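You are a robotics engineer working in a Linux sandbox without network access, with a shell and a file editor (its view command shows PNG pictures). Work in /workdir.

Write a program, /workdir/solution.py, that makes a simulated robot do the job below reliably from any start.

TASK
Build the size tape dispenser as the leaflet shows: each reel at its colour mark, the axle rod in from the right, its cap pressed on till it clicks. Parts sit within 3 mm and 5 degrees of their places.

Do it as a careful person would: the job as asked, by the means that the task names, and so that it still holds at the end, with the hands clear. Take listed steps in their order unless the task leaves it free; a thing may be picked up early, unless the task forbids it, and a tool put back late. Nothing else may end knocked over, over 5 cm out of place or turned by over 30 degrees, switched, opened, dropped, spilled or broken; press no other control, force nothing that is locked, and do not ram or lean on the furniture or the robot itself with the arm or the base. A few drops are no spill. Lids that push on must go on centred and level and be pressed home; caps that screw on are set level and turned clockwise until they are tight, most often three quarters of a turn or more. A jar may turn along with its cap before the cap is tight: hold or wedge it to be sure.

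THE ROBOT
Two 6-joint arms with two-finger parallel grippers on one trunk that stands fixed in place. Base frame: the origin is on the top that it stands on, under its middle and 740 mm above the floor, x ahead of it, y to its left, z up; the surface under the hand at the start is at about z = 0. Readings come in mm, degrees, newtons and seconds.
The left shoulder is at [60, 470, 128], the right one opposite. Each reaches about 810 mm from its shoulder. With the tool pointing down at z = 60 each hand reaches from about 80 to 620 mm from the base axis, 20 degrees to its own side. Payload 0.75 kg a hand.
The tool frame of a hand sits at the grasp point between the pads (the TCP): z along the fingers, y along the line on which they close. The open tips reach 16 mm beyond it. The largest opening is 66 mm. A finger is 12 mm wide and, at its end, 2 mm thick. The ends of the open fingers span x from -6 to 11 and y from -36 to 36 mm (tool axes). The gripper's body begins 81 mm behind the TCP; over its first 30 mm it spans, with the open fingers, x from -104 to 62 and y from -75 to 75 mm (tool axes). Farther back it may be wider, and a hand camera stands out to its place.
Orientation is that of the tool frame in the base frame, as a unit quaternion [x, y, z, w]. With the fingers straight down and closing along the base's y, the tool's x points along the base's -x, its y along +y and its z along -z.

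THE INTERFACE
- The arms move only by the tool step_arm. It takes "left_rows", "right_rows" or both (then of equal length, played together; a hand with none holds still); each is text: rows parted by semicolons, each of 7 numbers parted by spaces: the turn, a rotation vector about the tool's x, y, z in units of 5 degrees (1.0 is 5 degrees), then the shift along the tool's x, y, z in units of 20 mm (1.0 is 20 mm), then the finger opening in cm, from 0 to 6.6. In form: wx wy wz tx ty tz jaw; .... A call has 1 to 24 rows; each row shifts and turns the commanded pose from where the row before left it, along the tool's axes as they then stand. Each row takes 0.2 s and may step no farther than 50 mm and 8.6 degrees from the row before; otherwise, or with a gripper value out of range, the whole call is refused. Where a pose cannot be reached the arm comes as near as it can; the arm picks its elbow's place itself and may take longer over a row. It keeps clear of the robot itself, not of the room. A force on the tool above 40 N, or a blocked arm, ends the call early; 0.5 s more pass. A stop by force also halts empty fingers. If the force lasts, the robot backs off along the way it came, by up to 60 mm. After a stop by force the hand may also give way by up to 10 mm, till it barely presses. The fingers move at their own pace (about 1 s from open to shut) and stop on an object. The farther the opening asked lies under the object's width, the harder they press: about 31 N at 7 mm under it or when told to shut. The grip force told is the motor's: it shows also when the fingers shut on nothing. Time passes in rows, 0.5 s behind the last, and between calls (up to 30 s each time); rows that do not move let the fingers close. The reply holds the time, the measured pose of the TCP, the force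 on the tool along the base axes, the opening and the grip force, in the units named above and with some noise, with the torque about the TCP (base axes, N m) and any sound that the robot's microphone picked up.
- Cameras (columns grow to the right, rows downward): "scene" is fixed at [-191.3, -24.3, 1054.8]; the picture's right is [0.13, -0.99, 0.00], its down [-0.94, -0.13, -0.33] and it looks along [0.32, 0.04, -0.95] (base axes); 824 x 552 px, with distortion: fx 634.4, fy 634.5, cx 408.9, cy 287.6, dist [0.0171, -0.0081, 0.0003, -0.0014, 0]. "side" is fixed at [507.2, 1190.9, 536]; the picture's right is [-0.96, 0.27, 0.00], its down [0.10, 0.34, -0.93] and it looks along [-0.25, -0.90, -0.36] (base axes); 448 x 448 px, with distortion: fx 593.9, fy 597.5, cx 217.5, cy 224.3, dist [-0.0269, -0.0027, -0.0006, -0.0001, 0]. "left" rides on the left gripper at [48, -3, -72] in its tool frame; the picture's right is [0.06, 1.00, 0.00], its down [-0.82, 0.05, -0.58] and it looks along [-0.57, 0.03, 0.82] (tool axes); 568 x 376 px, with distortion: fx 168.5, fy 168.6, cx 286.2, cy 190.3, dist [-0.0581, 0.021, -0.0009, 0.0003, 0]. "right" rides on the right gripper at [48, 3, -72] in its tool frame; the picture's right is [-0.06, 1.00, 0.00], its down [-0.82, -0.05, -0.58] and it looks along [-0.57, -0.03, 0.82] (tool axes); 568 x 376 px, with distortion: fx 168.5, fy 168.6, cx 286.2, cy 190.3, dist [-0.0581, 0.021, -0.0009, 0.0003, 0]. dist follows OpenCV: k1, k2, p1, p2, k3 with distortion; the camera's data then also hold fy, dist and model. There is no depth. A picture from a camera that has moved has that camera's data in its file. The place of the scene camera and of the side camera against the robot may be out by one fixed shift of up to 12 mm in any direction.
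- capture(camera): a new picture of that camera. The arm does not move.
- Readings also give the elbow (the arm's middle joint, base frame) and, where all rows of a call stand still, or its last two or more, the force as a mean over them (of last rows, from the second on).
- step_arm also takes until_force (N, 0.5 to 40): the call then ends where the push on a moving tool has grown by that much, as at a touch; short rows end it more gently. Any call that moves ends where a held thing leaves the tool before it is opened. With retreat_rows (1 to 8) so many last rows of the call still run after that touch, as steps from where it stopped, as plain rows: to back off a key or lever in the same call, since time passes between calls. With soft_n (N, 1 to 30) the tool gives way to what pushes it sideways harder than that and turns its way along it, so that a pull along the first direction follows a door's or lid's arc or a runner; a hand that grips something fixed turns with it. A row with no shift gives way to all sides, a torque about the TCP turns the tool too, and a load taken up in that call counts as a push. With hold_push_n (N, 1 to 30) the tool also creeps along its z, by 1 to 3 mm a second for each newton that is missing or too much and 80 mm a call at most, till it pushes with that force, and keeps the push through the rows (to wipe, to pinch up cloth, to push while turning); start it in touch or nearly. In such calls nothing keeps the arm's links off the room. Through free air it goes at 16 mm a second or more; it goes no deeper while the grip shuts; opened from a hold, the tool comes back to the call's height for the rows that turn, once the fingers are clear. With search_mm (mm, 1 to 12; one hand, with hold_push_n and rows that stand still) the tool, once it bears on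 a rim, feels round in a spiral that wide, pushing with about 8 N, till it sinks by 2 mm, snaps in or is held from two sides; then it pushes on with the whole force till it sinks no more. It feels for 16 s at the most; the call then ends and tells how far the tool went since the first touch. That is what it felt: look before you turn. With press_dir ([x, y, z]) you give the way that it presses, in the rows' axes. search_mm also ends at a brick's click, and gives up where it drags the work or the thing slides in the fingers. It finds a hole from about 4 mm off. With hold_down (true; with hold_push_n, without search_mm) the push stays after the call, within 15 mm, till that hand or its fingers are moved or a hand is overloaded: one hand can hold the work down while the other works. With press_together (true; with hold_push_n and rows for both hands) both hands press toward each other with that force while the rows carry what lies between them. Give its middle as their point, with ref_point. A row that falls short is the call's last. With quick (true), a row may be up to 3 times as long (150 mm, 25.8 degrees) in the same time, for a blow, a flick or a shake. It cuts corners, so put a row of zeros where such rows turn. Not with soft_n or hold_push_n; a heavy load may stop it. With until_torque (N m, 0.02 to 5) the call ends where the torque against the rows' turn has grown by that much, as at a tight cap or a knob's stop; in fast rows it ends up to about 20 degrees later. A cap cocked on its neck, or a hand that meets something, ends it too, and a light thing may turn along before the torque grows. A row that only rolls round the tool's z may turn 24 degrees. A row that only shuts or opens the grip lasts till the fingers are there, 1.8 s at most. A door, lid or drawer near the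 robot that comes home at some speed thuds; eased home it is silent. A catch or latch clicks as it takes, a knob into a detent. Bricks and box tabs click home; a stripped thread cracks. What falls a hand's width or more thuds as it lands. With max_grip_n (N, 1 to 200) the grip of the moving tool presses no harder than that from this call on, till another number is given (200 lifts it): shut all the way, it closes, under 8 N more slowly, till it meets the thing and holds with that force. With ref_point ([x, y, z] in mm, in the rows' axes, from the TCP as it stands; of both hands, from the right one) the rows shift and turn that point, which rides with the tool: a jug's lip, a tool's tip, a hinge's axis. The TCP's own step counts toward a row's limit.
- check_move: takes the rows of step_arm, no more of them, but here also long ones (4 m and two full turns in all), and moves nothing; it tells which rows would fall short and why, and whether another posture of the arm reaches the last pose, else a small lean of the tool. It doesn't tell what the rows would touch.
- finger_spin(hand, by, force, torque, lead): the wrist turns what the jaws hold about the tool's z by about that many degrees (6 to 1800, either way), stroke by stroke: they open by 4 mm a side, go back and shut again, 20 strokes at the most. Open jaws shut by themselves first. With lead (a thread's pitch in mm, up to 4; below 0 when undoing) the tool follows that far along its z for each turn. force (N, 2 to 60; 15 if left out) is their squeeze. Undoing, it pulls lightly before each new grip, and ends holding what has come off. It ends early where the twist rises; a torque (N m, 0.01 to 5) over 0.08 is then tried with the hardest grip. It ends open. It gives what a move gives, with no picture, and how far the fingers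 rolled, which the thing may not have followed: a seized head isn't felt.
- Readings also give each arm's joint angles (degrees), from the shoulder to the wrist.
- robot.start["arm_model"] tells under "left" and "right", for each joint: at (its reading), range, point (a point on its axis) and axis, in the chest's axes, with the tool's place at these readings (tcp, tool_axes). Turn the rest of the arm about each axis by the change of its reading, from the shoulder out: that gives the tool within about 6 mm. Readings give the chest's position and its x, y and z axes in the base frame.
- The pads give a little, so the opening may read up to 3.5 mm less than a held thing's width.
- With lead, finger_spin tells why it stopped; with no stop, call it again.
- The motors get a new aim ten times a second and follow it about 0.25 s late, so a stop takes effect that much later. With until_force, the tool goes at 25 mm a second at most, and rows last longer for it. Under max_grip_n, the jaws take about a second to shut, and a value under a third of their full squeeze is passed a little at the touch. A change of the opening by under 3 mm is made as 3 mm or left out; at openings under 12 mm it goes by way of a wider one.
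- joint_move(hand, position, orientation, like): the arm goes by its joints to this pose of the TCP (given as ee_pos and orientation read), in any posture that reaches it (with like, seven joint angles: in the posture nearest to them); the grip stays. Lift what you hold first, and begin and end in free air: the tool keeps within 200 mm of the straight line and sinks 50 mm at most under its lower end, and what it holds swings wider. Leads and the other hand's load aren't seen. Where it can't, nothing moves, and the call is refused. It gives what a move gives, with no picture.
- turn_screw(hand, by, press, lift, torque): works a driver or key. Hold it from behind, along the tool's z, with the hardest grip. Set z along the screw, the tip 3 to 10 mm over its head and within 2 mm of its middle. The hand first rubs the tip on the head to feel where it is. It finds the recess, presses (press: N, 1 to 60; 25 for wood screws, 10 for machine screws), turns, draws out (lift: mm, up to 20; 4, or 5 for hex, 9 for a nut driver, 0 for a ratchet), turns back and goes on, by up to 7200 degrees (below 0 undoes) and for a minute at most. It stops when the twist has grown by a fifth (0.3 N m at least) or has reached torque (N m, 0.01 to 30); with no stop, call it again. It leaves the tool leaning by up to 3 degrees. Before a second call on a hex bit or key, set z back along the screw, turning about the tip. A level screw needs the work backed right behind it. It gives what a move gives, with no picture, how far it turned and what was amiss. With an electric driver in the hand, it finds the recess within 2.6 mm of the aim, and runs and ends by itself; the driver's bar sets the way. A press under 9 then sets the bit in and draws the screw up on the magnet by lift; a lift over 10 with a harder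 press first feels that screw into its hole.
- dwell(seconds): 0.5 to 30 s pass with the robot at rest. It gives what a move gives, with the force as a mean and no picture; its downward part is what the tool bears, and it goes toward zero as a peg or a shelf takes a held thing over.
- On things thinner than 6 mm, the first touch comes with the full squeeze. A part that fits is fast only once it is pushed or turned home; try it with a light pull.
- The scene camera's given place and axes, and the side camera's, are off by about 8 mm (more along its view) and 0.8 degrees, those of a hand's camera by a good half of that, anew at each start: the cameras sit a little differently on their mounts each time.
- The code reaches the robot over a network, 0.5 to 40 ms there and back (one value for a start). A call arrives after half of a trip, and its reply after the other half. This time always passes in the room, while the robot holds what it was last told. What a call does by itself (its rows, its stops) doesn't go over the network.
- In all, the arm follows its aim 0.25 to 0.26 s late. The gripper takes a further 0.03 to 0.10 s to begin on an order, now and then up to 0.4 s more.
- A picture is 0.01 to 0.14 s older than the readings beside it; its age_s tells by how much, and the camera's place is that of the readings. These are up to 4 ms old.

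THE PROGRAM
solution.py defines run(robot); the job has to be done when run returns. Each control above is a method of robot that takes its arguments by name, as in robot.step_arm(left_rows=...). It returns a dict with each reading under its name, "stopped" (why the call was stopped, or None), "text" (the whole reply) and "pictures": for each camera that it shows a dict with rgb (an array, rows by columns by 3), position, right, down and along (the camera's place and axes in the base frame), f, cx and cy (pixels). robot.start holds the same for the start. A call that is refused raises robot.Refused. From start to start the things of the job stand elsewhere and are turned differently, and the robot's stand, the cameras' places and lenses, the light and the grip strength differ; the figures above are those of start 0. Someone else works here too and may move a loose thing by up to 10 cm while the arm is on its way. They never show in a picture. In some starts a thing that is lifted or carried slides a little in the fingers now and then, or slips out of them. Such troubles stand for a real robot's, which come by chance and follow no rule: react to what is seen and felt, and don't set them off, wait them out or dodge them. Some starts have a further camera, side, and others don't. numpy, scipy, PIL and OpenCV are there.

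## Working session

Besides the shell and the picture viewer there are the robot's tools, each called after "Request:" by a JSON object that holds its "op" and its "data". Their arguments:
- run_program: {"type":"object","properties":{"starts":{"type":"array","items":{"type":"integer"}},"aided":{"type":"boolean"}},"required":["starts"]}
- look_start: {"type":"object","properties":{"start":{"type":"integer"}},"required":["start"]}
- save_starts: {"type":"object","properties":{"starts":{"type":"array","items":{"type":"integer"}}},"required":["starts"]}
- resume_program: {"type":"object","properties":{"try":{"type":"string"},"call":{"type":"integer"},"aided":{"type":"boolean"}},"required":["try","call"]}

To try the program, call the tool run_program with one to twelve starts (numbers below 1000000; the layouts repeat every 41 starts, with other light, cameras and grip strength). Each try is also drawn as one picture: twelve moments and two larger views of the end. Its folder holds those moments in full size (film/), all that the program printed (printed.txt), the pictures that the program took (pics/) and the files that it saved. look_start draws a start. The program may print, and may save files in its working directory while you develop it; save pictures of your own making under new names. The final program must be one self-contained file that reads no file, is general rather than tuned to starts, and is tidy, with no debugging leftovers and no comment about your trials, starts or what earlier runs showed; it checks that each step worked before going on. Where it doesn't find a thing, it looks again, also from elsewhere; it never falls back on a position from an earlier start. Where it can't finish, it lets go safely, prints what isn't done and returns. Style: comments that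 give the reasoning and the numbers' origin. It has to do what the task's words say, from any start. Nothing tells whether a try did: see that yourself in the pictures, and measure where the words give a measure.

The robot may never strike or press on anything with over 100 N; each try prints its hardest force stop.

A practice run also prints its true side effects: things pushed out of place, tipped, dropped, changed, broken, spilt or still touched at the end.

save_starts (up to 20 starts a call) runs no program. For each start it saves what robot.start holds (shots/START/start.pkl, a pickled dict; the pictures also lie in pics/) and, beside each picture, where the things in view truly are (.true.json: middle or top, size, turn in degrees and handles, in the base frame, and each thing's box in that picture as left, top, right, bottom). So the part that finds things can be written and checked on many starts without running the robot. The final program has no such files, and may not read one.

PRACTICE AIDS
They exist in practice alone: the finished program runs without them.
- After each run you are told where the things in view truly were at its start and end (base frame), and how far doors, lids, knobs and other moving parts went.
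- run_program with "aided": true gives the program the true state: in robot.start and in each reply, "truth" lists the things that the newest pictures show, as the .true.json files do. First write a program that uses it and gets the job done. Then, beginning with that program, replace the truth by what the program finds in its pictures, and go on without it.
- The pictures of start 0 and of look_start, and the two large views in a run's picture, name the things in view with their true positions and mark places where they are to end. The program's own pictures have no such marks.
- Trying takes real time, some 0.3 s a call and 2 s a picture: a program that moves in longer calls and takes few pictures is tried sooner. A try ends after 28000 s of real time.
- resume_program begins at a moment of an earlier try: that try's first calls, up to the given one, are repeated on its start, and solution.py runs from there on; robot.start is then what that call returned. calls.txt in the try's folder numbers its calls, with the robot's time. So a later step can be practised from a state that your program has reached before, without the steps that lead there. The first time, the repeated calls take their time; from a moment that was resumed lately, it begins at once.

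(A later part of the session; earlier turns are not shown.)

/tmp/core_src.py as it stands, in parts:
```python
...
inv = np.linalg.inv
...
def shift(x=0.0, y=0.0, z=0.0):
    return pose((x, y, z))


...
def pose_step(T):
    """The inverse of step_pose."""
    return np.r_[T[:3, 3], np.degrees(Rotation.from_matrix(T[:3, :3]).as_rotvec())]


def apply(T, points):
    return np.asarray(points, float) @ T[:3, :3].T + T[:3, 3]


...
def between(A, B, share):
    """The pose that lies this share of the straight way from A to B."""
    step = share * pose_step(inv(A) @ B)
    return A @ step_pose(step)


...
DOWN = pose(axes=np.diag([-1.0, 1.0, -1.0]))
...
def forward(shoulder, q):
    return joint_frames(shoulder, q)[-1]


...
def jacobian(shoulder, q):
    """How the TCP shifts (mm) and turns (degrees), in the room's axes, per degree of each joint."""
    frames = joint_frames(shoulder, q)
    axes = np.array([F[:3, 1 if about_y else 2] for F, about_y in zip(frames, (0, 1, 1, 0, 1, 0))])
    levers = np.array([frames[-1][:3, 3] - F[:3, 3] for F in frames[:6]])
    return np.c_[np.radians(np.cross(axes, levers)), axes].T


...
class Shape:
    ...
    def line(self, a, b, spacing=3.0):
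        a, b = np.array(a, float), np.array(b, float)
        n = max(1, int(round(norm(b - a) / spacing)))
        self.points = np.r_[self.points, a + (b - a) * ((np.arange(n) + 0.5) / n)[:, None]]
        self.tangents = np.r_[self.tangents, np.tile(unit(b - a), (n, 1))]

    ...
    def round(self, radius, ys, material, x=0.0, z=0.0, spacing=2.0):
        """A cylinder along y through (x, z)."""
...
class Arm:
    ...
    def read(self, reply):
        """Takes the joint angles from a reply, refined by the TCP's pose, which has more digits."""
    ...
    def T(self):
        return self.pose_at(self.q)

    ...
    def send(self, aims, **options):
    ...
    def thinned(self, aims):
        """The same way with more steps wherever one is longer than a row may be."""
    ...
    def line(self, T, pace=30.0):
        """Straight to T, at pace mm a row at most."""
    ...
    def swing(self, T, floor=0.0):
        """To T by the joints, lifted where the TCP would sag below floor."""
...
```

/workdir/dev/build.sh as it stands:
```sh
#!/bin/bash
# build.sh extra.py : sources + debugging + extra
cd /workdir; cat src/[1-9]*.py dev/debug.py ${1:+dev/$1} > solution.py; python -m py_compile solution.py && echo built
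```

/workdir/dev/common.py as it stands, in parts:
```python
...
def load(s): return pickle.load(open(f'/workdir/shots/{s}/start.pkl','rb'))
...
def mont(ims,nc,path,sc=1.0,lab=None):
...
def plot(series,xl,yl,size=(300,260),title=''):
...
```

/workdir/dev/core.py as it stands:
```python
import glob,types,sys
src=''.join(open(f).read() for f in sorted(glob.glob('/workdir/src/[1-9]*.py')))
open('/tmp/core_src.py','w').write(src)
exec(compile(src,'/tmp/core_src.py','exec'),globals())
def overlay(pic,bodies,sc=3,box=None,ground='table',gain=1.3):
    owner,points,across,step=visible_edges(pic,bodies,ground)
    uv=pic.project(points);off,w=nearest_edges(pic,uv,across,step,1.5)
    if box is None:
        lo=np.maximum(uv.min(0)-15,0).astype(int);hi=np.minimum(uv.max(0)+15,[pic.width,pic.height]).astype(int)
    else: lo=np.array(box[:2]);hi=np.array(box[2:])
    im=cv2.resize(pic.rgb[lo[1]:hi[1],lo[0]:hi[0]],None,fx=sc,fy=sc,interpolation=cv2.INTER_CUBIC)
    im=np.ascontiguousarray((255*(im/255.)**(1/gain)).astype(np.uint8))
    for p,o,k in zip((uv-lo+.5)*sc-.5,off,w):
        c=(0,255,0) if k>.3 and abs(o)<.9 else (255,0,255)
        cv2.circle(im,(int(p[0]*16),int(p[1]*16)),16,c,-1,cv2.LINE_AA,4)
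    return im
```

```bash
cd /workdir; cat dev/exp1.py dev/arm1.py | cut -c1-220; ls -la runs/007_start3 runs/006_start8; tail -30 runs/009_start3/printed.txt | cut -c1-200
```

```text
import pickle
SIDE=dict(left=1,right=-1)
def reading(r,h): return pose(r[h+'_ee_pos'],Rotation.from_quat(r[h+'_orientation']).as_matrix())
def rowtxt(poses,jaw):
    out=[]
    for A,B in zip(poses,poses[1:]):
        v=pose_step(inv(A)@B);out.append(' '.join('%.5f'%x for x in np.r_[v[3:]/5,v[:3]/20,jaw/10]))
    return ';'.join(out)
def run(robot):
    H=('left','right');S={h:np.array([60,470*SIDE[h],128.]) for h in H}
    aim={h:reading(robot.start,h) for h in H};LOG=[]
    def move(q,n=1,hold=0):
        k={}
        for h in H:
            q0=backward(S[h],aim[h]);P=[aim[h]]+[forward(S[h],q0+(q[h]-q0)*t) for t in np.linspace(0,1,n+1)[1:]];P+=[P[-1]]*hold
            k[h+'_rows']=rowtxt(P,66);aim[h]=P[-1]
        r=robot.step_arm(**k);LOG.append((dict(q),{k:v for k,v in r.items() if k not in('truth','pictures','text')}))
        if r['stopped']: print(r['stopped'])
        return r
    rng=np.random.default_rng(1)
    for P in ([300,130,160],[250,330,160]):
        q={h:backward(S[h],shift(P[0],P[1]*SIDE[h],P[2])@turn('x',-15*SIDE[h])@DOWN) for h in H}
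        move(q,20,2)
        for sg,n in((1,16),(-1,32),(1,24)):
            for i in range(n):
                q={h:q[h]+sg*np.array([.06,.1,.1,.1,.1,.1]) for h in H};move(q)
        for i in range(25):
            d=rng.normal(size=6)*1.5;move({h:q[h]+d for h in H},2,i%2*2)
    pickle.dump(LOG,open('log.pkl','wb'))
    # does joint_move set the command?
    for h in H:
        r=robot.step_arm(**{h+'_rows':'0 0 0 0.5 0 0 6.6'})
        T=shift(280,250*SIDE[h],200)@DOWN
        r=robot.joint_move(hand=h,position=T[:3,3].tolist(),orientation=Rotation.from_matrix(T[:3,:3]).as_quat().tolist());print(r['time'],r[h+'_ee_pos'],r[h+'_orientation'],r[h+'_ft_force'])
        for row in ('0 0 0 0 0 0 6.6','0 0 0 0 0 -1 6.6','0 0 0 0 0 1 6.6','0 0 0 0 0 1 6.6','0 0 0 0 0 -1 6.6'):
            r=robot.step_arm(**{h+'_rows':row});print(r[h+'_ee_pos'],r[h+'_ft_force'])
    print(robot.check_move(left_rows='0 0 0 0 0 -1 6.6;0 0 0 0 -30 0 6.6'))
from cal0 import *
def fk(m,q):
    T=c.pose(m['tcp'],np.array(m['tool_axes']).T)
    for i in range(6,-1,-1):
        a=np.array(m['axis'][i]);p=np.array(m['point'][i])
        if a.any(): T=c.shift(*p)@c.step_pose(np.r_[0,0,0,c.unit(a)*(q[i]-m['at'][i])])@c.shift(*-p)@T
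    return c.shift(0,0,128)@T
J=[0,1,3,4,5,6]
def ik(m,T,q0):
    def f(x):
        q=np.zeros(7);q[J]=x;return c.pose_step(np.linalg.inv(T)@fk(m,q))
    q=np.zeros(7);q[J]=least_squares(f,np.array(q0)[J]).x;return q
if __name__=='__main__':
  R=pickle.load(open('camposes.pkl','rb'))
  for run,s in (('005_start3',3),('006_start8',8),('006_start38',38)):
    P=pics(run,s)
    for h in('left','right'):
        m=load(s)['arm_model'][h]
        D=[(ik(m,p.tool,p.l['r'][h+'_joint angles']),R[s,i][0]@np.linalg.inv(p.M)) for i,p in enumerate(P) if p.h==h and R[s,i][1]>440]
        def f(x):
            r=[]
            for q,T in D:
                q=q.copy();q[J]+=x[:6];r.append(c.pose_step(np.linalg.inv(T)@c.shift(*x[6:9])@fk(m,q)@c.step_pose(x[9:15])))
            return np.r_[(np.array(r)*[1,1,1,2,2,2]).ravel(),x[:6]/3,x[6:9]/20,x[9:12]/1,x[12:]/.3]
        r=least_squares(f,np.zeros(15));E=r.fun[:-15].reshape(-1,6)/[1,1,1,2,2,2]
        print(s,h,len(D),r.x,'rms',E.std(0))
        if s==38 and h=='left':
            for (q,T),e in zip(D,E): print(q[J].round(0),e,(ik(m,c.shift(*-r.x[6:9])@T@np.linalg.inv(c.step_pose(r.x[9:15])),q)-q)[J])
def calibrated(run,s):
    R=pickle.load(open('camposes.pkl','rb'));P=pics(run,s)
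    for h in('left','right'):
        m=load(s)['arm_model'][h]
        Q={i:ik(m,p.tool,p.l['r'][h+'_joint angles']) for i,p in enumerate(P) if p.h==h}
        D=[(Q[i],R[s,i][0]@np.linalg.inv(P[i].M)) for i in Q if R[s,i][1]>200 and R[s,i][2]>.6]
        def T_(q,x):
            q=q.copy();q[J]+=x[:6];return c.shift(*x[6:9])@fk(m,q)@c.shift(-.65,0,-.5)
        f=lambda x:np.r_[(np.array([c.pose_step(np.linalg.inv(T)@T_(q,x)) for q,T in D])*[1,1,1,2,2,2]).ravel(),x[:6]/3,x[6:9]/4]
        r=least_squares(f,np.zeros(9),loss='soft_l1');print(h,len(D),r.x,r.fun[:-9].std())
        for i in Q: P[i].T=T_(Q[i],r.x)@P[i].M
    return P
def prect(p,o,u,v,w,h,res):
    U,V=np.meshgrid(np.arange(0,w,res),np.arange(0,h,res))
    P=np.asarray(o,float)+U[...,None]*np.asarray(u,float)+V[...,None]*np.asarray(v,float)
    uv=p.project(P).astype(np.float32)
    return (255*(cv2.remap(p.rgb,uv[...,0],uv[...,1],cv2.INTER_CUBIC)/255.)**(1/1.3)).astype(np.uint8)
runs/006_start8:
total 35192
drwxr-xr-x  4 agent agent     4096 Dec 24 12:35 .
drwxr-xr-x 13 agent agent     4096 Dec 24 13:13 ..
-rw-r--r--  1 agent agent   152499 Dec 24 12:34 calls.pkl
-rw-r--r--  1 agent agent     4384 Jan  1  1970 calls.txt
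drwxr-xr-x  2 agent agent     4096 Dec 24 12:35 film
-rw-r--r--  1 agent agent  1435135 Jan  1  1970 film.png
-rw-r--r--  1 agent agent 34414287 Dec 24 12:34 log.pkl
drwxr-xr-x  2 agent agent     4096 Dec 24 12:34 pics
-rw-r--r--  1 agent agent        0 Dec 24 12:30 printed.txt
-rw-r--r--  1 agent agent     3397 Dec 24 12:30 solution.py

runs/007_start3:
total 1616
drwxr-xr-x  4 agent agent    4096 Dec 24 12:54 .
drwxr-xr-x 13 agent agent    4096 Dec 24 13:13 ..
-rw-r--r--  1 agent agent    4212 Jan  1  1970 calls.txt
drwxr-xr-x  2 agent agent    4096 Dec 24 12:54 film
-rw-r--r--  1 agent agent 1360813 Jan  1  1970 film.png
-rw-r--r--  1 agent agent  251262 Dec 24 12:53 log.pkl
drwxr-xr-x  2 agent agent    4096 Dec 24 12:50 pics
-rw-r--r--  1 agent agent    3158 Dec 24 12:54 printed.txt
-rw-r--r--  1 agent agent    5962 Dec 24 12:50 solution.py
dwell q sd [0.   0.01 0.01 0.   0.01 0.  ] p sd [0.04 0.03 0.08] F sd [0.77 0.43 0.39] 
   j4 [0.   0.03 0.03 0.04 0.03 0.04 0.04 0.05 0.05 0.06] drift [-0.8   0.91 -0.75]
zero q sd [0.   0.   0.01 0.   0.01 0.  ] p sd [0.03 0.03 0.  ] F sd [0.43 0.45 0.53] 
   j4 [ 0.    0.01  0.01 -0.02 -0.02 -0.01 -0.01 -0.01 -0.01 -0.  ] drift [-0.2   0.29 -0.02]
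tiny q sd [0.01 0.01 0.01 0.   0.01 0.  ] p sd [0.08 0.02 0.04] F sd [0.51 0.41 0.48] 
   j4 [ 0.   -0.02 -0.02 -0.01 -0.03 -0.03 -0.03 -0.03 -0.03 -0.02] drift [ 0.25 -0.05  0.32]
.2mm q sd [0.   0.   0.01 0.   0.01 0.  ] p sd [0.02 0.02 0.02] F sd [0.39 0.52 0.34] 
   j4 [ 0.    0.01  0.01  0.01  0.01  0.01  0.01  0.01  0.01 -0.02 -0.01 -0.01 -0.01 -0.01] drift [-0.11  0.21  0.07]
1mm back q sd [0.   0.01 0.01 0.   0.01 0.  ] p sd [0.02 0.03 0.02] F sd [0.47 0.47 0.77] 
   j4 [ 0.    0.01  0.04  0.03  0.03  0.03 -0.   -0.   -0.   -0.   -0.   -0.02 -0.02 -0.02] drift [-0.12 -0.15  0.22]
1mm back+5z q sd [0.   0.01 0.01 0.   0.01 0.01] p sd [0.05 0.03 0.02] F sd [0.48 0.27 0.32] 
   j4 [0.   0.   0.   0.   0.   0.   0.   0.01 0.01 0.01 0.01 0.01 0.04 0.04] drift [-0.36  0.15  0.09]
zero q sd [0. 0. 0. 0. 0. 0.] p sd [0.   0.02 0.02] F sd [0.39 0.24 0.38] 
   j4 [ 0.    0.    0.   -0.02 -0.02 -0.01 -0.01 -0.02 -0.02 -0.02] drift [ 0.   -0.11  0.11]
10mm back q sd [0.01 0.01 0.04 0.01 0.03 0.  ] p sd [0.13 0.14 0.23] F sd [0.79 0.84 0.51] 
   j4 [ 0.   -0.01  0.08  0.07  0.09  0.07  0.07  0.07  0.01  0.01 -0.02  0.03  0.04  0.09] drift [-0.38  0.3   0.33]
10mm back slow q sd [0.01 0.01 0.06 0.01 0.06 0.  ] p sd [0.14 0.12 0.33] F sd [0.54 0.68 0.58] 
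   j4 [ 0.   -0.08  0.11  0.04  0.1   0.03  0.04  0.    0.05  0.07  0.02  0.1  -0.01  0.12] drift [ 0.57 -0.51  1.94]
10mm back until q sd [0.01 0.01 0.06 0.01 0.05 0.  ] p sd [0.16 0.15 0.25] F sd [0.48 0.73 0.45] 
   j4 [ 0.    0.01  0.01 -0.04 -0.11  0.07  0.06  0.06 -0.03 -0.    0.    0.1   0.16  0.08] drift [-0.7  -0.09  0.33]
zero q sd [0.01 0.   0.01 0.01 0.01 0.  ] p sd [0.07 0.07 0.05] F sd [0.28 0.36 0.31] 
   j4 [ 0.    0.   -0.    0.02  0.    0.    0.01  0.01  0.    0.  ] drift [ 0.13  0.76 -1.  ]
```

```bash
cd /workdir/dev; cat > t.py <<'E'
from core import *
from common import *
L=pickle.load(open('../runs/007_start3/log.pkl','rb'))
class R: pass
r=R();r.start=L[0][1]
ims=[]
for h in ('left','right'):
    a=Arm(r,h);A=[];Q=[];TAU=[]
    for q,rep in L:
        a.read(rep);J=jacobian(a.shoulder,a.q)
        Jm=np.r_[J[:3]/1000*57.3,J[3:]]
        A.append(q[h]);Q.append(a.q);TAU.append(Jm.T@np.r_[rep[h+'_ft_force'],rep[h+'_moment']])
    A,Q,TAU=map(np.array,(A,Q,TAU))
    n=np.arange(73)
    for j in range(6):
        e=(A-Q)[:73,j];t=-TAU[:73,j];k=np.polyfit(t,e,1)
        print(h,j,k,np.std(e-np.polyval(k,t)))
        ims.append(plot([(n,e),(n,np.polyval(k,t))],(0,72),(-1.2,1.2),(480,260),'%s %d'%(h,j)))
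mont(ims,3,'a.png')
E
python t.py
```

```text
left 0 [ 0.54 -0.03] 0.21676690213206032
left 1 [0.33 0.16] 0.21165190114056015
left 2 [ 0.15 -0.23] 0.21606154525664106
left 3 [0.3  0.17] 0.13064322620665147
left 4 [0.15 0.01] 0.13850988571923503
left 5 [ 1.3  -0.19] 0.135265454251212
right 0 [ 0.6  -0.14] 0.1755565266166348
right 1 [ 0.36 -0.31] 0.12982169757453296
right 2 [0.21 0.02] 0.26196588990735464
right 3 [0.45 0.7 ] 0.13726043545490388
right 4 [ 0.32 -0.17] 0.12787621476801755
right 5 [ 1.05 -0.33] 0.13830933741612694
```

View /workdir/v/a.png

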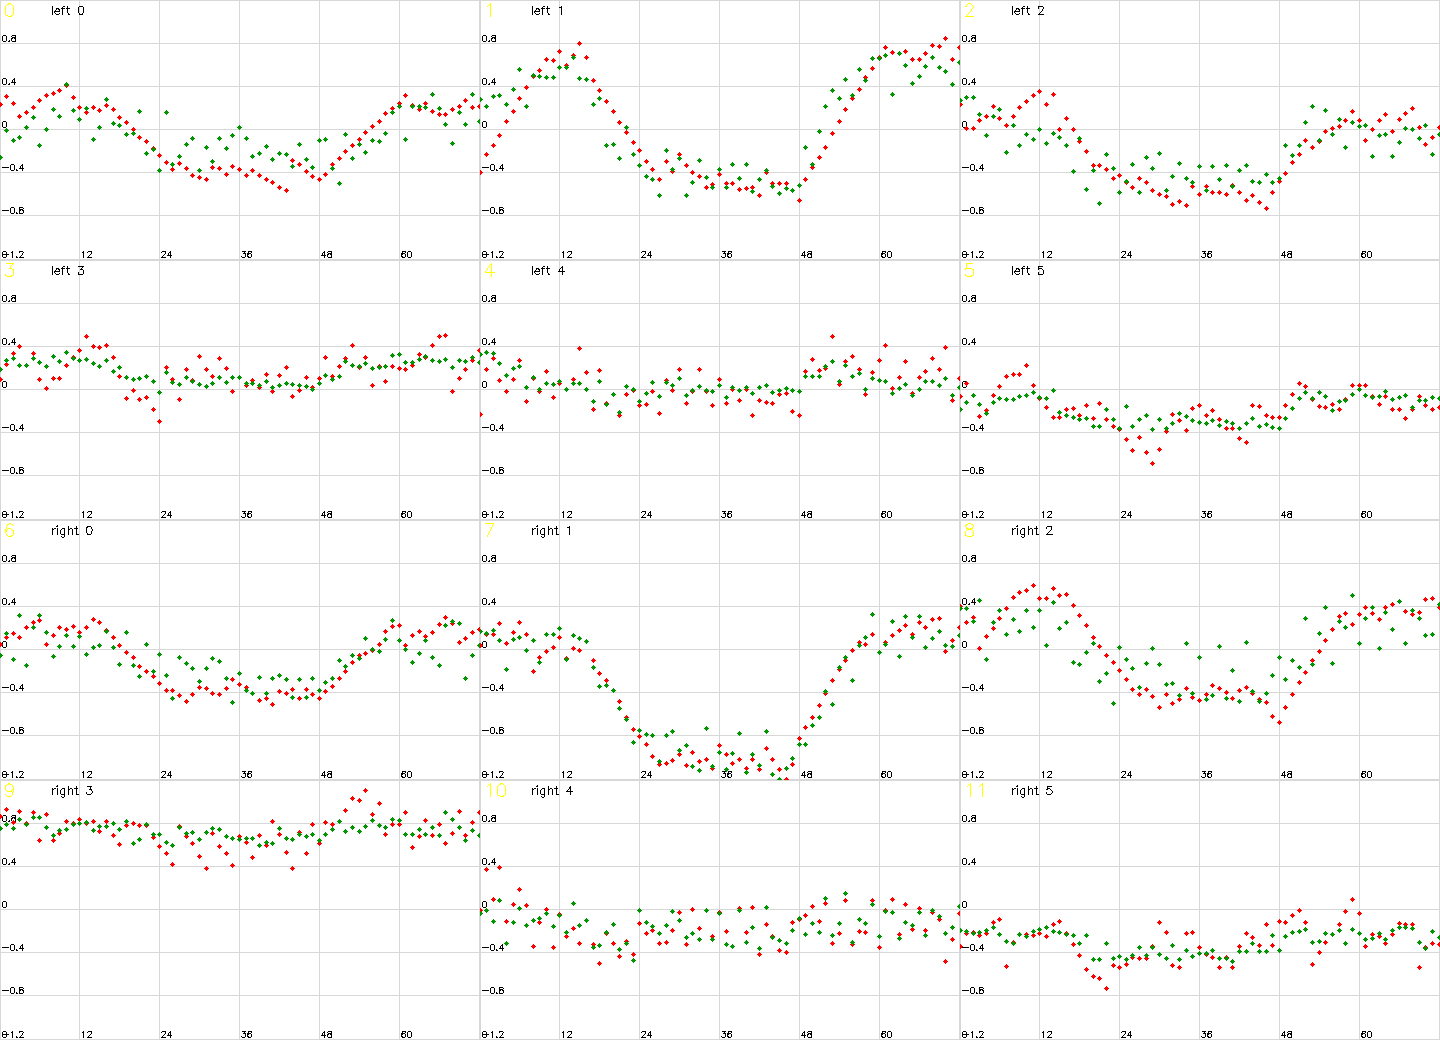

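```bash
cd /workdir; cat > dev/exp4.py <<'E'
def run(robot):
    a=Arm(robot,'left');T=shift(300,120,150)@DOWN
    a.swing(T)
    for k in range(2): a.line(T)
    a.send([a.q.copy()])
    LOG={}
    def sweep(name,d,n):
        L=LOG[name]=[]
        for i in range(n):
            a.send([a.aim+np.array(d)]);L.append((a.aim.copy(),a.q.copy(),a.force,a.reply['left_moment'],a.reply['time']))
    sweep('j4',[0,0,0,0,.03,0],40)
    sweep('j3',[0,0,0,.03,0,0],30)
    sweep('j0',[.03,0,0,0,0,0],45)
    sweep('j2',[0,0,.04,0,0,0],45)
    sweep('j1',[0,.05,0,0,0,0],45)
    sweep('j4b',[0,0,0,0,-.15,0],30)
    pickle.dump(LOG,open('log.pkl','wb'))
E
dev/build.sh exp4.py
```

```text
built
```

Request:
{"op": "run_program", "data": {"starts": [3], "aided": true}}

```text
start 3: the program ran to its end; ended at 174 s after 239 calls; force stops 0; side effects: none; picture: runs/010_start3/film.png
truly, at the start (base frame, mm): tape dispenser base middle [337.0, 0.0, 14.0], turned -90.0 degrees; plywood divider middle [327.0, 364.0, 43.0], turned -90.0 degrees; plywood divider middle [327.0, 322.0, 43.0], turned -90.0 degrees; plywood divider middle [327.0, 280.0, 43.0], turned -90.0 degrees; plywood divider middle [327.0, 238.0, 43.0], turned -90.0 degrees; plywood divider middle [327.0, 196.0, 43.0], turned -90.0 degrees; size tape reel middle [359.0, -280.0, 20.0], turned -90.0 degrees; size tape reel middle [292.0, -162.0, 20.0], turned 57.0 degrees; size tape reel middle [399.0, -186.0, 20.0], turned -173.0 degrees; size tape reel middle [275.0, -280.0, 20.0], turned 30.0 degrees; axle rod middle [347.0, -415.0, 26.0], turned -90.0 degrees; guide roller middle [347.0, -339.0, 26.0], turned -90.0 degrees; guide roller middle [347.0, -377.0, 26.0], turned -90.0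 degrees; end cap middle [546.0, -251.0, 10.0], turned -94.0 degrees; tape dispenser leaflet middle [581.0, 9.0, 133.0], turned -88.0 degrees; reel board middle [347.0, -300.0, 13.0], turned -90.0 degrees
truly, at the end (base frame, mm): tape dispenser base middle [337.0, 0.0, 14.0], turned -90.0 degrees; plywood divider middle [327.0, 364.0, 43.0], turned -90.0 degrees; plywood divider middle [327.0, 322.0, 43.0], turned -90.0 degrees; plywood divider middle [327.0, 280.0, 43.0], turned -90.0 degrees; plywood divider middle [327.0, 238.0, 43.0], turned -90.0 degrees; plywood divider middle [327.0, 196.0, 43.0], turned -90.0 degrees; size tape reel middle [359.0, -280.0, 20.0], turned -90.0 degrees; size tape reel middle [292.0, -162.0, 20.0], turned 57.0 degrees; size tape reel middle [399.0, -186.0, 20.0], turned -173.0 degrees; size tape reel middle [275.0, -280.0, 20.0], turned 30.0 degrees; axle rod middle [347.0, -415.0, 26.0], turned -90.0 degrees; guide roller middle [347.0, -339.0, 26.0], turned -90.0 degrees; guide roller middle [347.0, -377.0, 26.0], turned -90.0 degrees; end cap middle [546.0, -251.0, 10.0], turned -94.0 degrees; divider holder middle [327.0, 280.0, 10.0], turned -90.0 degrees; reel board middle [347.0, -300.0, 13.0], turned -90.0 degrees
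```

```bash
cd /workdir/dev; cat > t.py <<'E'
from core import *
from common import *
LOG=pickle.load(open('../runs/010_start3/log.pkl','rb'))
ims=[]
for name,L in LOG.items():
    A=np.array([l[0] for l in L]);Q=np.array([l[1] for l in L]);n=np.arange(len(A))
    j=int(name[1]);E=(A-Q)
    ims.append(plot([(n,E[:,k]-E[0,k]) for k in range(6)],(0,45),(-.9,.9),(640,400),name+' aim-q r g b m c brown'))
    print(name,np.diff(Q[:,j]).round(2), np.diff([l[4] for l in L])[:5])
mont(ims,2,'a.png')
E
python t.py
```

```text
j4 [-0.   -0.01 -0.01  0.    0.    0.   -0.   -0.01  0.32  0.08  0.   -0.02  0.    0.    0.    0.    0.03  0.01 -0.01 -0.04  0.    0.    0.31  0.    0.   -0.01  0.    0.    0.   -0.09  0.04  0.   -0.03
  0.01  0.39  0.    0.01  0.   -0.04] [0.7 0.7 0.7 0.7 0.8]
j3 [-0.   -0.    0.    0.   -0.    0.    0.   -0.    0.    0.    0.   -0.   -0.03  0.    0.   -0.    0.    0.    0.    0.    0.61  0.01 -0.    0.    0.    0.    0.    0.    0.  ] [0.7 0.8 0.7 0.7 0.7]
j0 [ 0.01  0.    0.    0.01  0.    0.01  0.01 -0.    0.01  0.    0.01  0.03  0.01  0.14  0.01 -0.    0.    0.01  0.01  0.01  0.07  0.08  0.   -0.01  0.05  0.06  0.    0.01  0.01  0.01  0.    0.01  0.06
  0.    0.01  0.08  0.    0.05  0.04  0.04  0.1   0.01  0.01  0.01] [0.8 0.7 0.7 0.7 0.8]
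j2 [-0.01 -0.04 -0.01  0.05  0.04  0.    0.01 -0.   -0.01  0.01  0.01  0.01  0.05  0.   -0.02  0.04  0.12  0.02  0.1  -0.01  0.16  0.01  0.01  0.15  0.01  0.04  0.    0.01  0.    0.01  0.01  0.04  0.06
  0.01  0.04  0.    0.    0.   -0.03  0.03  0.03 -0.    0.01  0.04] [0.7 0.8 0.7 0.7 0.7]
j1 [ 0.02 -0.03  0.01  0.03 -0.01  0.01  0.01  0.    0.02  0.    0.32  0.01  0.02 -0.01  0.02 -0.01  0.02  0.02  0.06  0.01 -0.01  0.39 -0.    0.02  0.03  0.02 -0.02  0.02  0.    0.41  0.02 -0.02  0.01
  0.01  0.02 -0.    0.01  0.25  0.02  0.02  0.02 -0.01  0.01  0.03] [0.7 0.8 0.7 0.7 0.7]
j4b [-0.01 -0.01 -0.01 -0.01 -0.81  0.   -0.01 -0.   -0.47 -0.09 -0.01  0.    0.   -0.4   0.   -0.62 -0.06  0.    0.    0.   -0.4   0.02  0.   -0.7  -0.04  0.    0.   -0.41  0.  ] [0.7 0.7 0.7 0.8 0.7]
```

View /workdir/v/a.png

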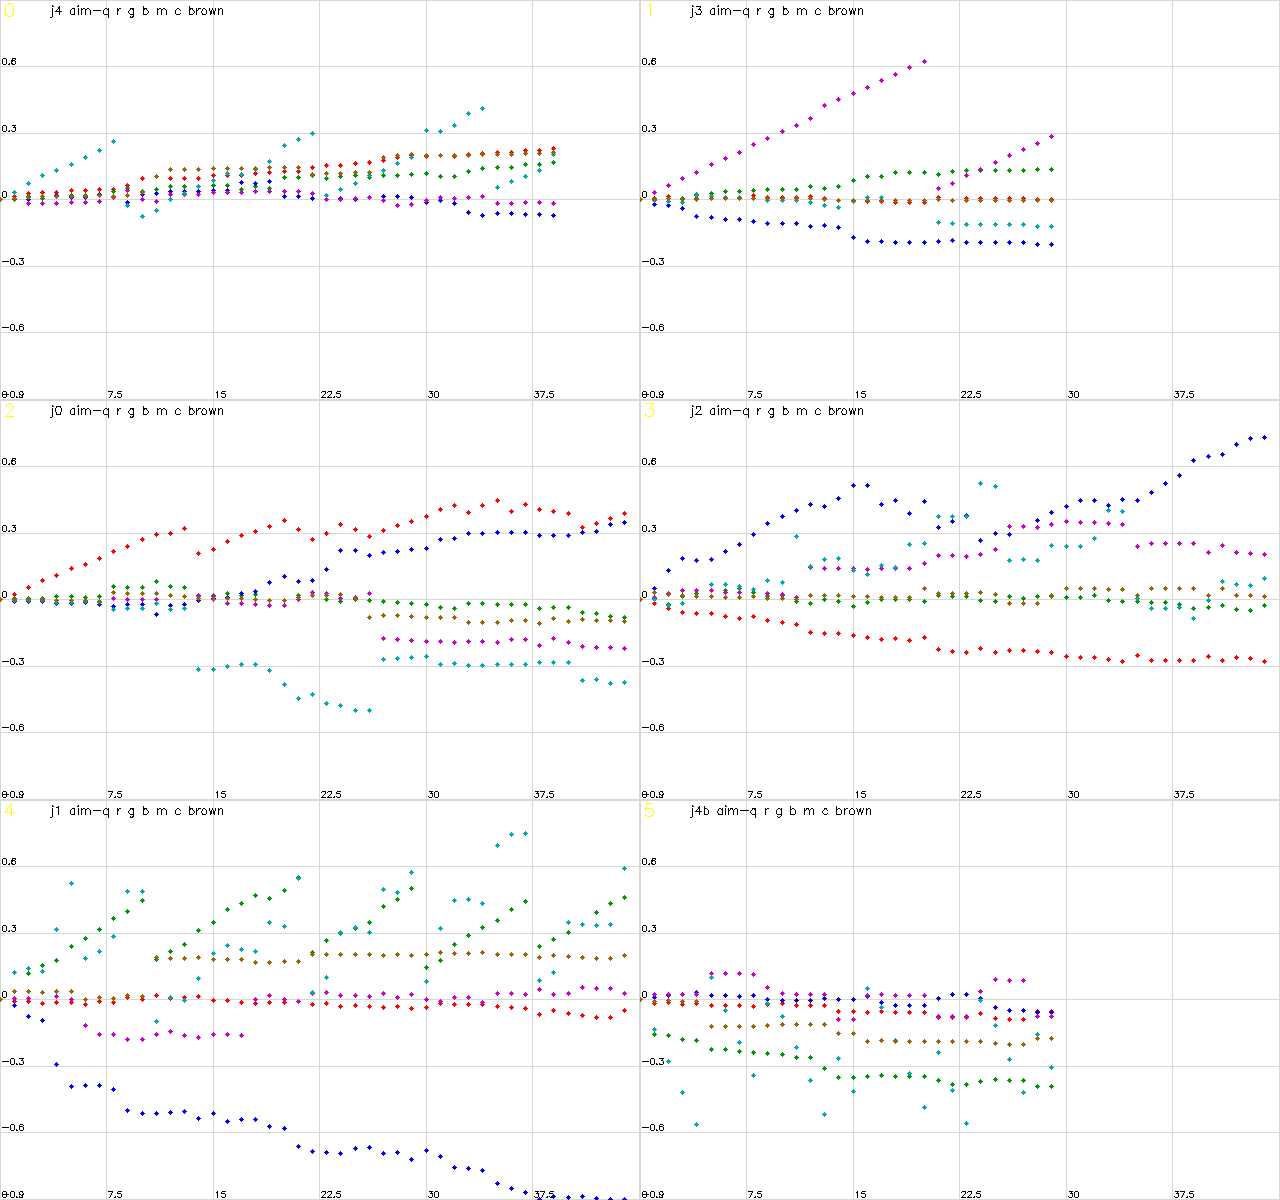

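```bash
cd /workdir; cat > dev/exp4.py <<'E'
def run(robot):
    a=Arm(robot,'left');T=shift(300,120,150)@DOWN
    a.swing(T)
    for k in range(2): a.line(T)
    a.send([a.q.copy()])
    LOG={}
    def sweep(name,d,n,roll):
        L=LOG[name]=[]
        for i in range(n):
            q=a.aim+np.array(d)
            if roll is None:
                T=forward(a.shoulder,q);a.aim=q
                a.read(robot.joint_move(hand='left',position=T[:3,3].tolist(),orientation=Rotation.from_matrix(T[:3,:3]).as_quat().tolist()))
            else: a.send([q+[0,0,0,0,0,roll],q])
            L.append((a.aim.copy(),a.q.copy(),a.force,a.reply['left_moment'],a.reply['time']))
    sweep('j4 r1.5',[0,0,0,0,.03,0],25,1.5)
    sweep('j1 r1.5',[0,.05,0,0,0,0],35,1.5)
    sweep('j0 r.8',[.04,0,0,0,0,0],25,.8)
    sweep('j1 r.8',[0,-.08,0,0,0,0],30,.8)
    sweep('j4 jm',[0,0,0,0,-.03,0],25,None)
    sweep('j1 jm',[0,.08,0,0,0,0],30,None)
    pickle.dump(LOG,open('log.pkl','wb'))
E
dev/build.sh exp4.py
```

```text
built
```

Request:
{"op": "run_program", "data": {"starts": [3], "aided": true}}

```text
start 3: the program ran to its end; ended at 150 s after 174 calls; force stops 0; side effects: none; picture: runs/011_start3/film.png
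truly, at the start (base frame, mm): tape dispenser base middle [337.0, 0.0, 14.0], turned -90.0 degrees; plywood divider middle [327.0, 364.0, 43.0], turned -90.0 degrees; plywood divider middle [327.0, 322.0, 43.0], turned -90.0 degrees; plywood divider middle [327.0, 280.0, 43.0], turned -90.0 degrees; plywood divider middle [327.0, 238.0, 43.0], turned -90.0 degrees; plywood divider middle [327.0, 196.0, 43.0], turned -90.0 degrees; size tape reel middle [359.0, -280.0, 20.0], turned -90.0 degrees; size tape reel middle [292.0, -162.0, 20.0], turned 57.0 degrees; size tape reel middle [399.0, -186.0, 20.0], turned -173.0 degrees; size tape reel middle [275.0, -280.0, 20.0], turned 30.0 degrees; axle rod middle [347.0, -415.0, 26.0], turned -90.0 degrees; guide roller middle [347.0, -339.0, 26.0], turned -90.0 degrees; guide roller middle [347.0, -377.0, 26.0], turned -90.0 degrees; end cap middle [546.0, -251.0, 10.0], turned -94.0 degrees; tape dispenser leaflet middle [581.0, 9.0, 133.0], turned -88.0 degrees; reel board middle [347.0, -300.0, 13.0], turned -90.0 degrees
truly, at the end (base frame, mm): tape dispenser base middle [337.0, 0.0, 14.0], turned -90.0 degrees; plywood divider middle [327.0, 364.0, 43.0], turned -90.0 degrees; plywood divider middle [327.0, 322.0, 43.0], turned -90.0 degrees; plywood divider middle [327.0, 280.0, 43.0], turned -90.0 degrees; plywood divider middle [327.0, 238.0, 43.0], turned -90.0 degrees; plywood divider middle [327.0, 196.0, 43.0], turned -90.0 degrees; size tape reel middle [359.0, -280.0, 20.0], turned -90.0 degrees; size tape reel middle [292.0, -162.0, 20.0], turned 57.0 degrees; size tape reel middle [399.0, -186.0, 20.0], turned -173.0 degrees; size tape reel middle [275.0, -280.0, 20.0], turned 30.0 degrees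; axle rod middle [347.0, -415.0, 26.0], turned -90.0 degrees; guide roller middle [347.0, -339.0, 26.0], turned -90.0 degrees; guide roller middle [347.0, -377.0, 26.0], turned -90.0 degrees; end cap middle [546.0, -251.0, 10.0], turned -94.0 degrees; divider holder middle [327.0, 280.0, 10.0], turned -90.0 degrees; reel board middle [347.0, -300.0, 13.0], turned -90.0 degrees
```

```bash
cd /workdir/dev; sed -i 's/010_start3/011_start3/' t.py; python t.py
```

```text
j4 r1.5 [ 0.4   0.2  -0.11 -0.21  0.21 -0.21  0.25  0.17 -0.16  0.24 -0.2   0.12 -0.09 -0.08  0.34 -0.09  0.11 -0.27  0.07  0.1  -0.    0.19 -0.09 -0.06] [0.9 0.9 0.9 0.9 1. ]
j1 r1.5 [-0.03 -0.   -0.01  0.04 -0.04  0.03  0.01 -0.    0.01  0.07 -0.02  0.01  0.01  0.02  0.19 -0.01  0.12 -0.02 -0.01  0.19  0.03  0.08 -0.01  0.    0.03  0.01  0.28  0.02 -0.04  0.01  0.05  0.05 -0.01
  0.11] [1.  0.9 0.9 0.9 1. ]
j0 r.8 [ 0.01  0.02  0.01 -0.01  0.02 -0.02  0.02  0.    0.01  0.    0.01  0.    0.06  0.06  0.06  0.01  0.07  0.01  0.12  0.01 -0.01  0.04  0.01  0.02] [0.9 0.9 1.  0.9 0.9]
j1 r.8 [ 0.01 -0.01 -0.02 -0.01  0.02 -0.03 -0.03  0.01 -0.04  0.   -0.06 -0.22 -0.04 -0.02 -0.02 -0.2  -0.12 -0.13 -0.09 -0.09 -0.11  0.01 -0.   -0.07 -0.01 -0.05 -0.09 -0.09 -0.01] [0.9 0.9 1.  0.9 0.9]
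j4 jm [-0.03 -0.    0.    0.01  0.    0.09 -0.    0.   -0.   -0.    0.   -0.   -0.    0.    0.    0.03  0.   -0.    0.02 -0.64 -0.    0.02 -0.    0.02] [0.7 0.7 0.7 0.7 0.8]
j1 jm [ 0.01 -0.01  0.03  0.01  0.01  0.08  0.    0.42  0.12  0.01  0.01  0.04  0.01  0.02  0.02  0.46  0.06  0.02  0.06  0.01  0.02  0.04 -0.    0.15  0.42  0.    0.04  0.01  0.01] [0.8 0.7 0.7 0.7 0.8]
```

View /workdir/v/a.png

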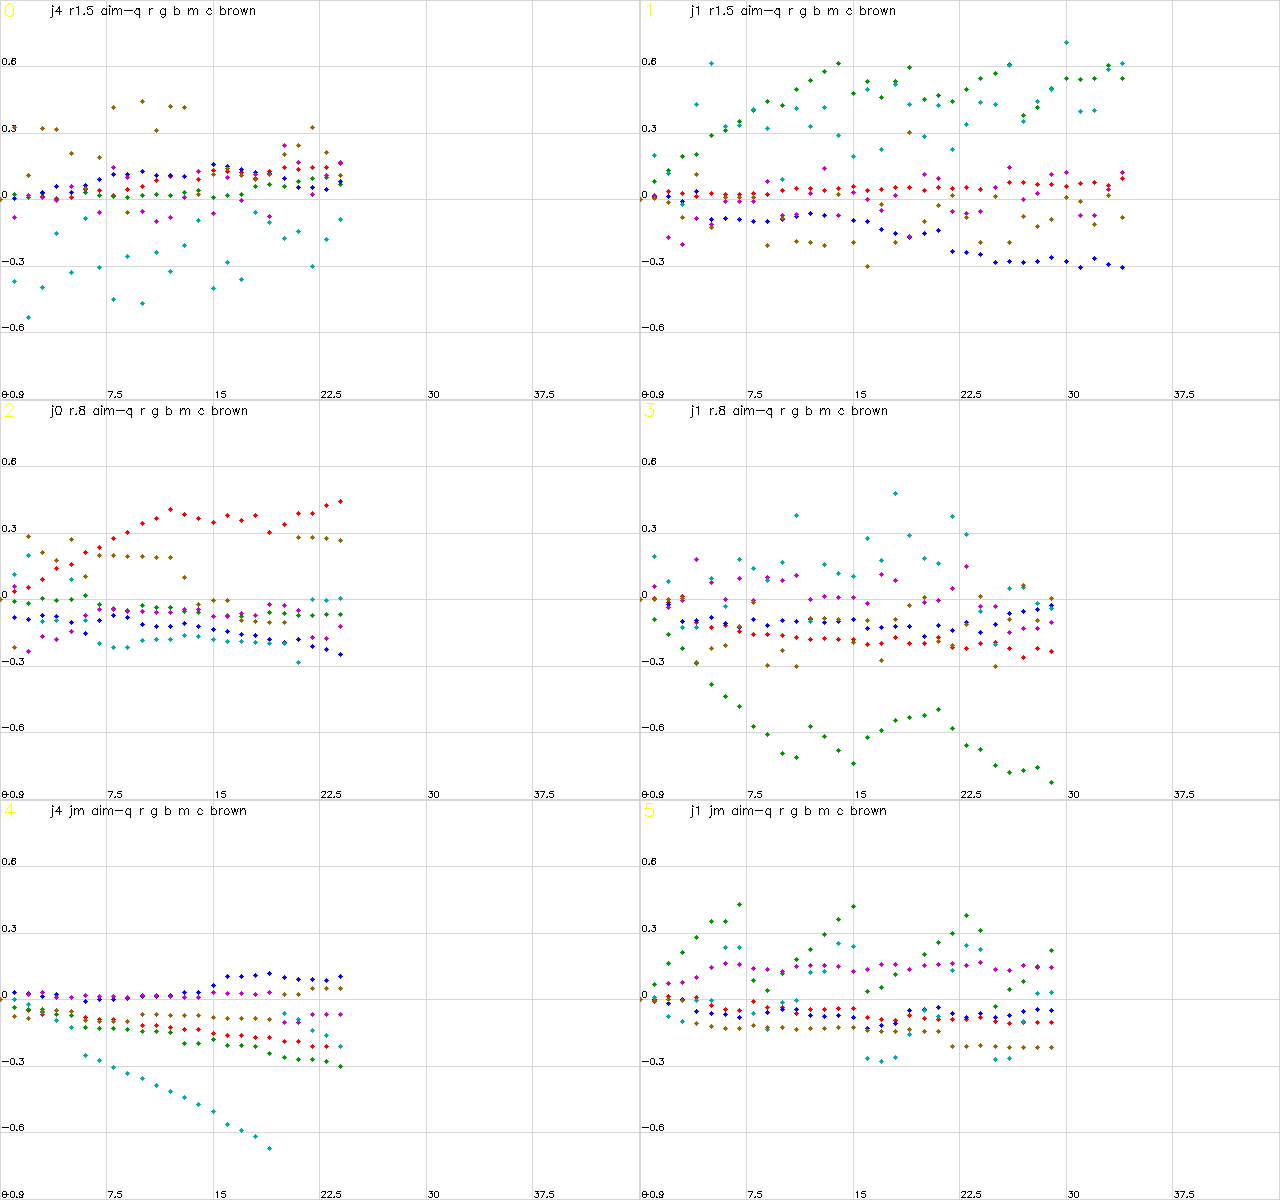

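```bash
cd /workdir/dev; cat > t.py <<'E'
from core import *
from common import *
S=np.array([60,470,128.])
ims=[]
for run,names in (('010',('j4','j3','j1','j4b')),('011',('j4 r1.5','j1 jm'))):
  LOG=pickle.load(open('../runs/%s_start3/log.pkl'%run,'rb'))
  for name in names:
    L=LOG[name]
    A=np.array([l[0] for l in L]);Q=np.array([l[1] for l in L]);n=np.arange(len(A))
    TAU=np.array([-np.r_[jacobian(S,l[1])[:3]/1000*57.3,jacobian(S,l[1])[3:]].T@np.r_[l[2],l[3]] for l in L])
    P=np.array([pose_step(inv(forward(S,a))@forward(S,q)) for a,q in zip(A,Q)])
    ims.append(plot([(n,TAU[:,k]) for k in range(3)],(0,45),(-4.5,4.5),(480,280),name+' tau'))
    ims.append(plot([(n,Q[:,k]-Q[0,k]) for k in range(5)],(0,45),(-1.5,1.5),(480,280),name+' q'))
    ims.append(plot([(n,P[:,k]-P[0,k]) for k in range(3)],(0,45),(-4.5,4.5),(480,280),name+' pos err'))
mont(ims,3,'a.png')
E
python t.py
```

```text
(no output)
```

View /workdir/v/a.png

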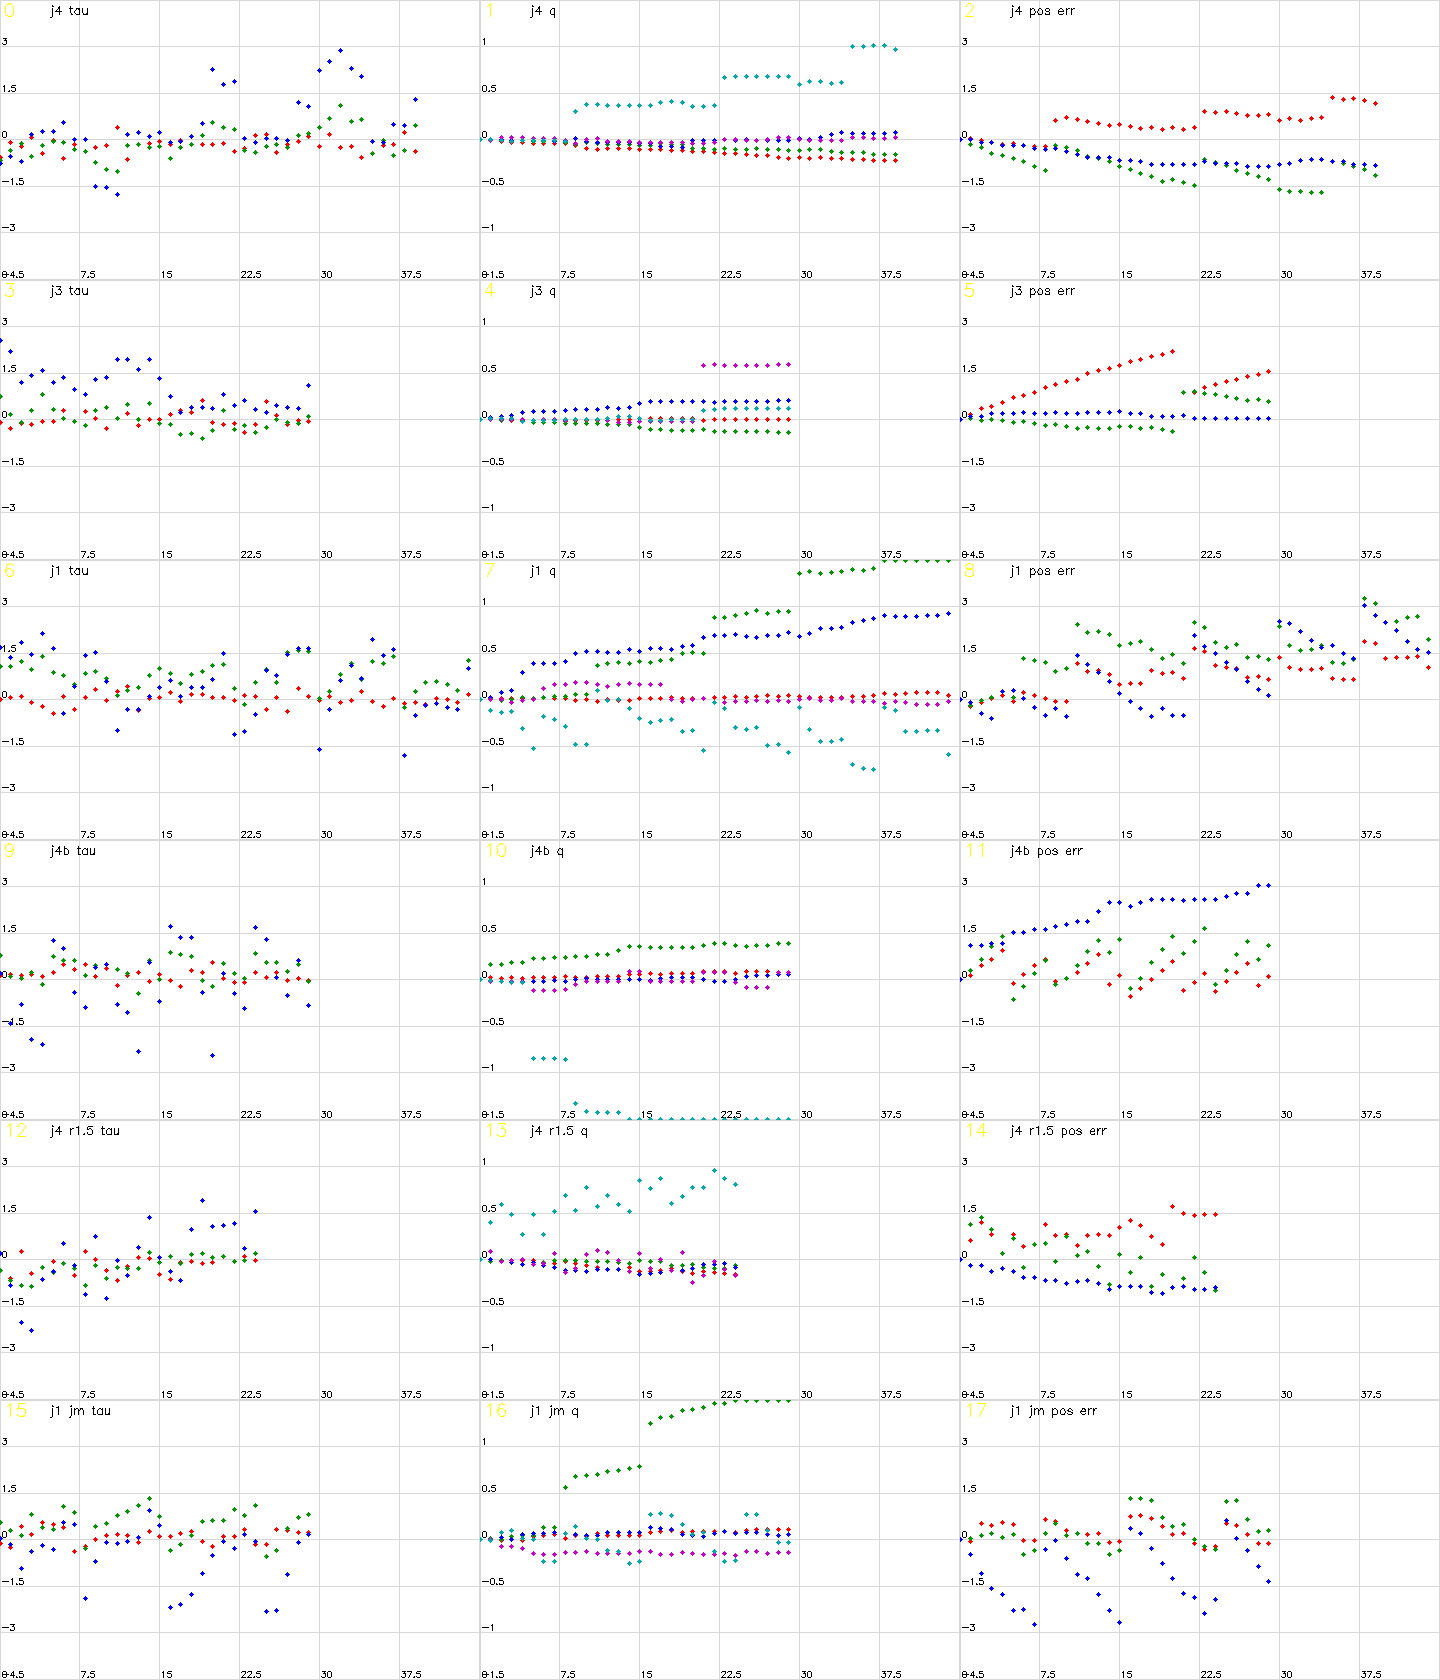

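```bash
cd /workdir; cat > dev/exp5.py <<'E'
V={}
def follow(self,path):
    k,beta,alpha,gain=V['v']
    friction,start=self.friction()*k,self.q
    lead,aims=self.aim-start,[]
    for before,q in zip([start]+path,path):
        lead=np.clip(lead+beta*(q-before),-friction-V['slack'],friction+V['slack']) if beta==0 else np.clip(lead+beta*(q-before),-friction,friction)
        aims.append(q+lead)
    self.send(self.thinned(aims))
    self.aim=self.aim+alpha*(self.q+np.clip(self.aim-self.q,-friction,friction)-self.aim)
Arm.follow=follow
def run(robot):
    V['slack']=0.5
    a=Arm(robot,'left');V['v']=(1,1,1,1)
    rng=np.random.default_rng(0);R={}
    K=(0,0,60)
    for v in ((1,5,1,1),(1,1,.3,1),(.6,1,.3,1),(1,.3,.3,1),(1,0,0,.7),(1,0,.3,1)):
        V['v']=v;R[v]=[]
        for i in range(7):
            T=shift(rng.uniform(280,330),rng.uniform(10,100) if i<5 else rng.uniform(150,300),140)@DOWN
            a.swing(shift(z=30)@T);a.line(T);E=[apply(a.T,K)-apply(T,K)]
            for j in range(4):
                a.line(between(a.T,T,v[3]));E.append(apply(a.T,K)-apply(T,K))
            P=shift(z=-6)@a.T;a.line(P);E.append(apply(a.T,K)-apply(P,K))
            R[v].append(E)
    pickle.dump(R,open('log.pkl','wb'))
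E
dev/build.sh exp5.py
```

```text
built
```

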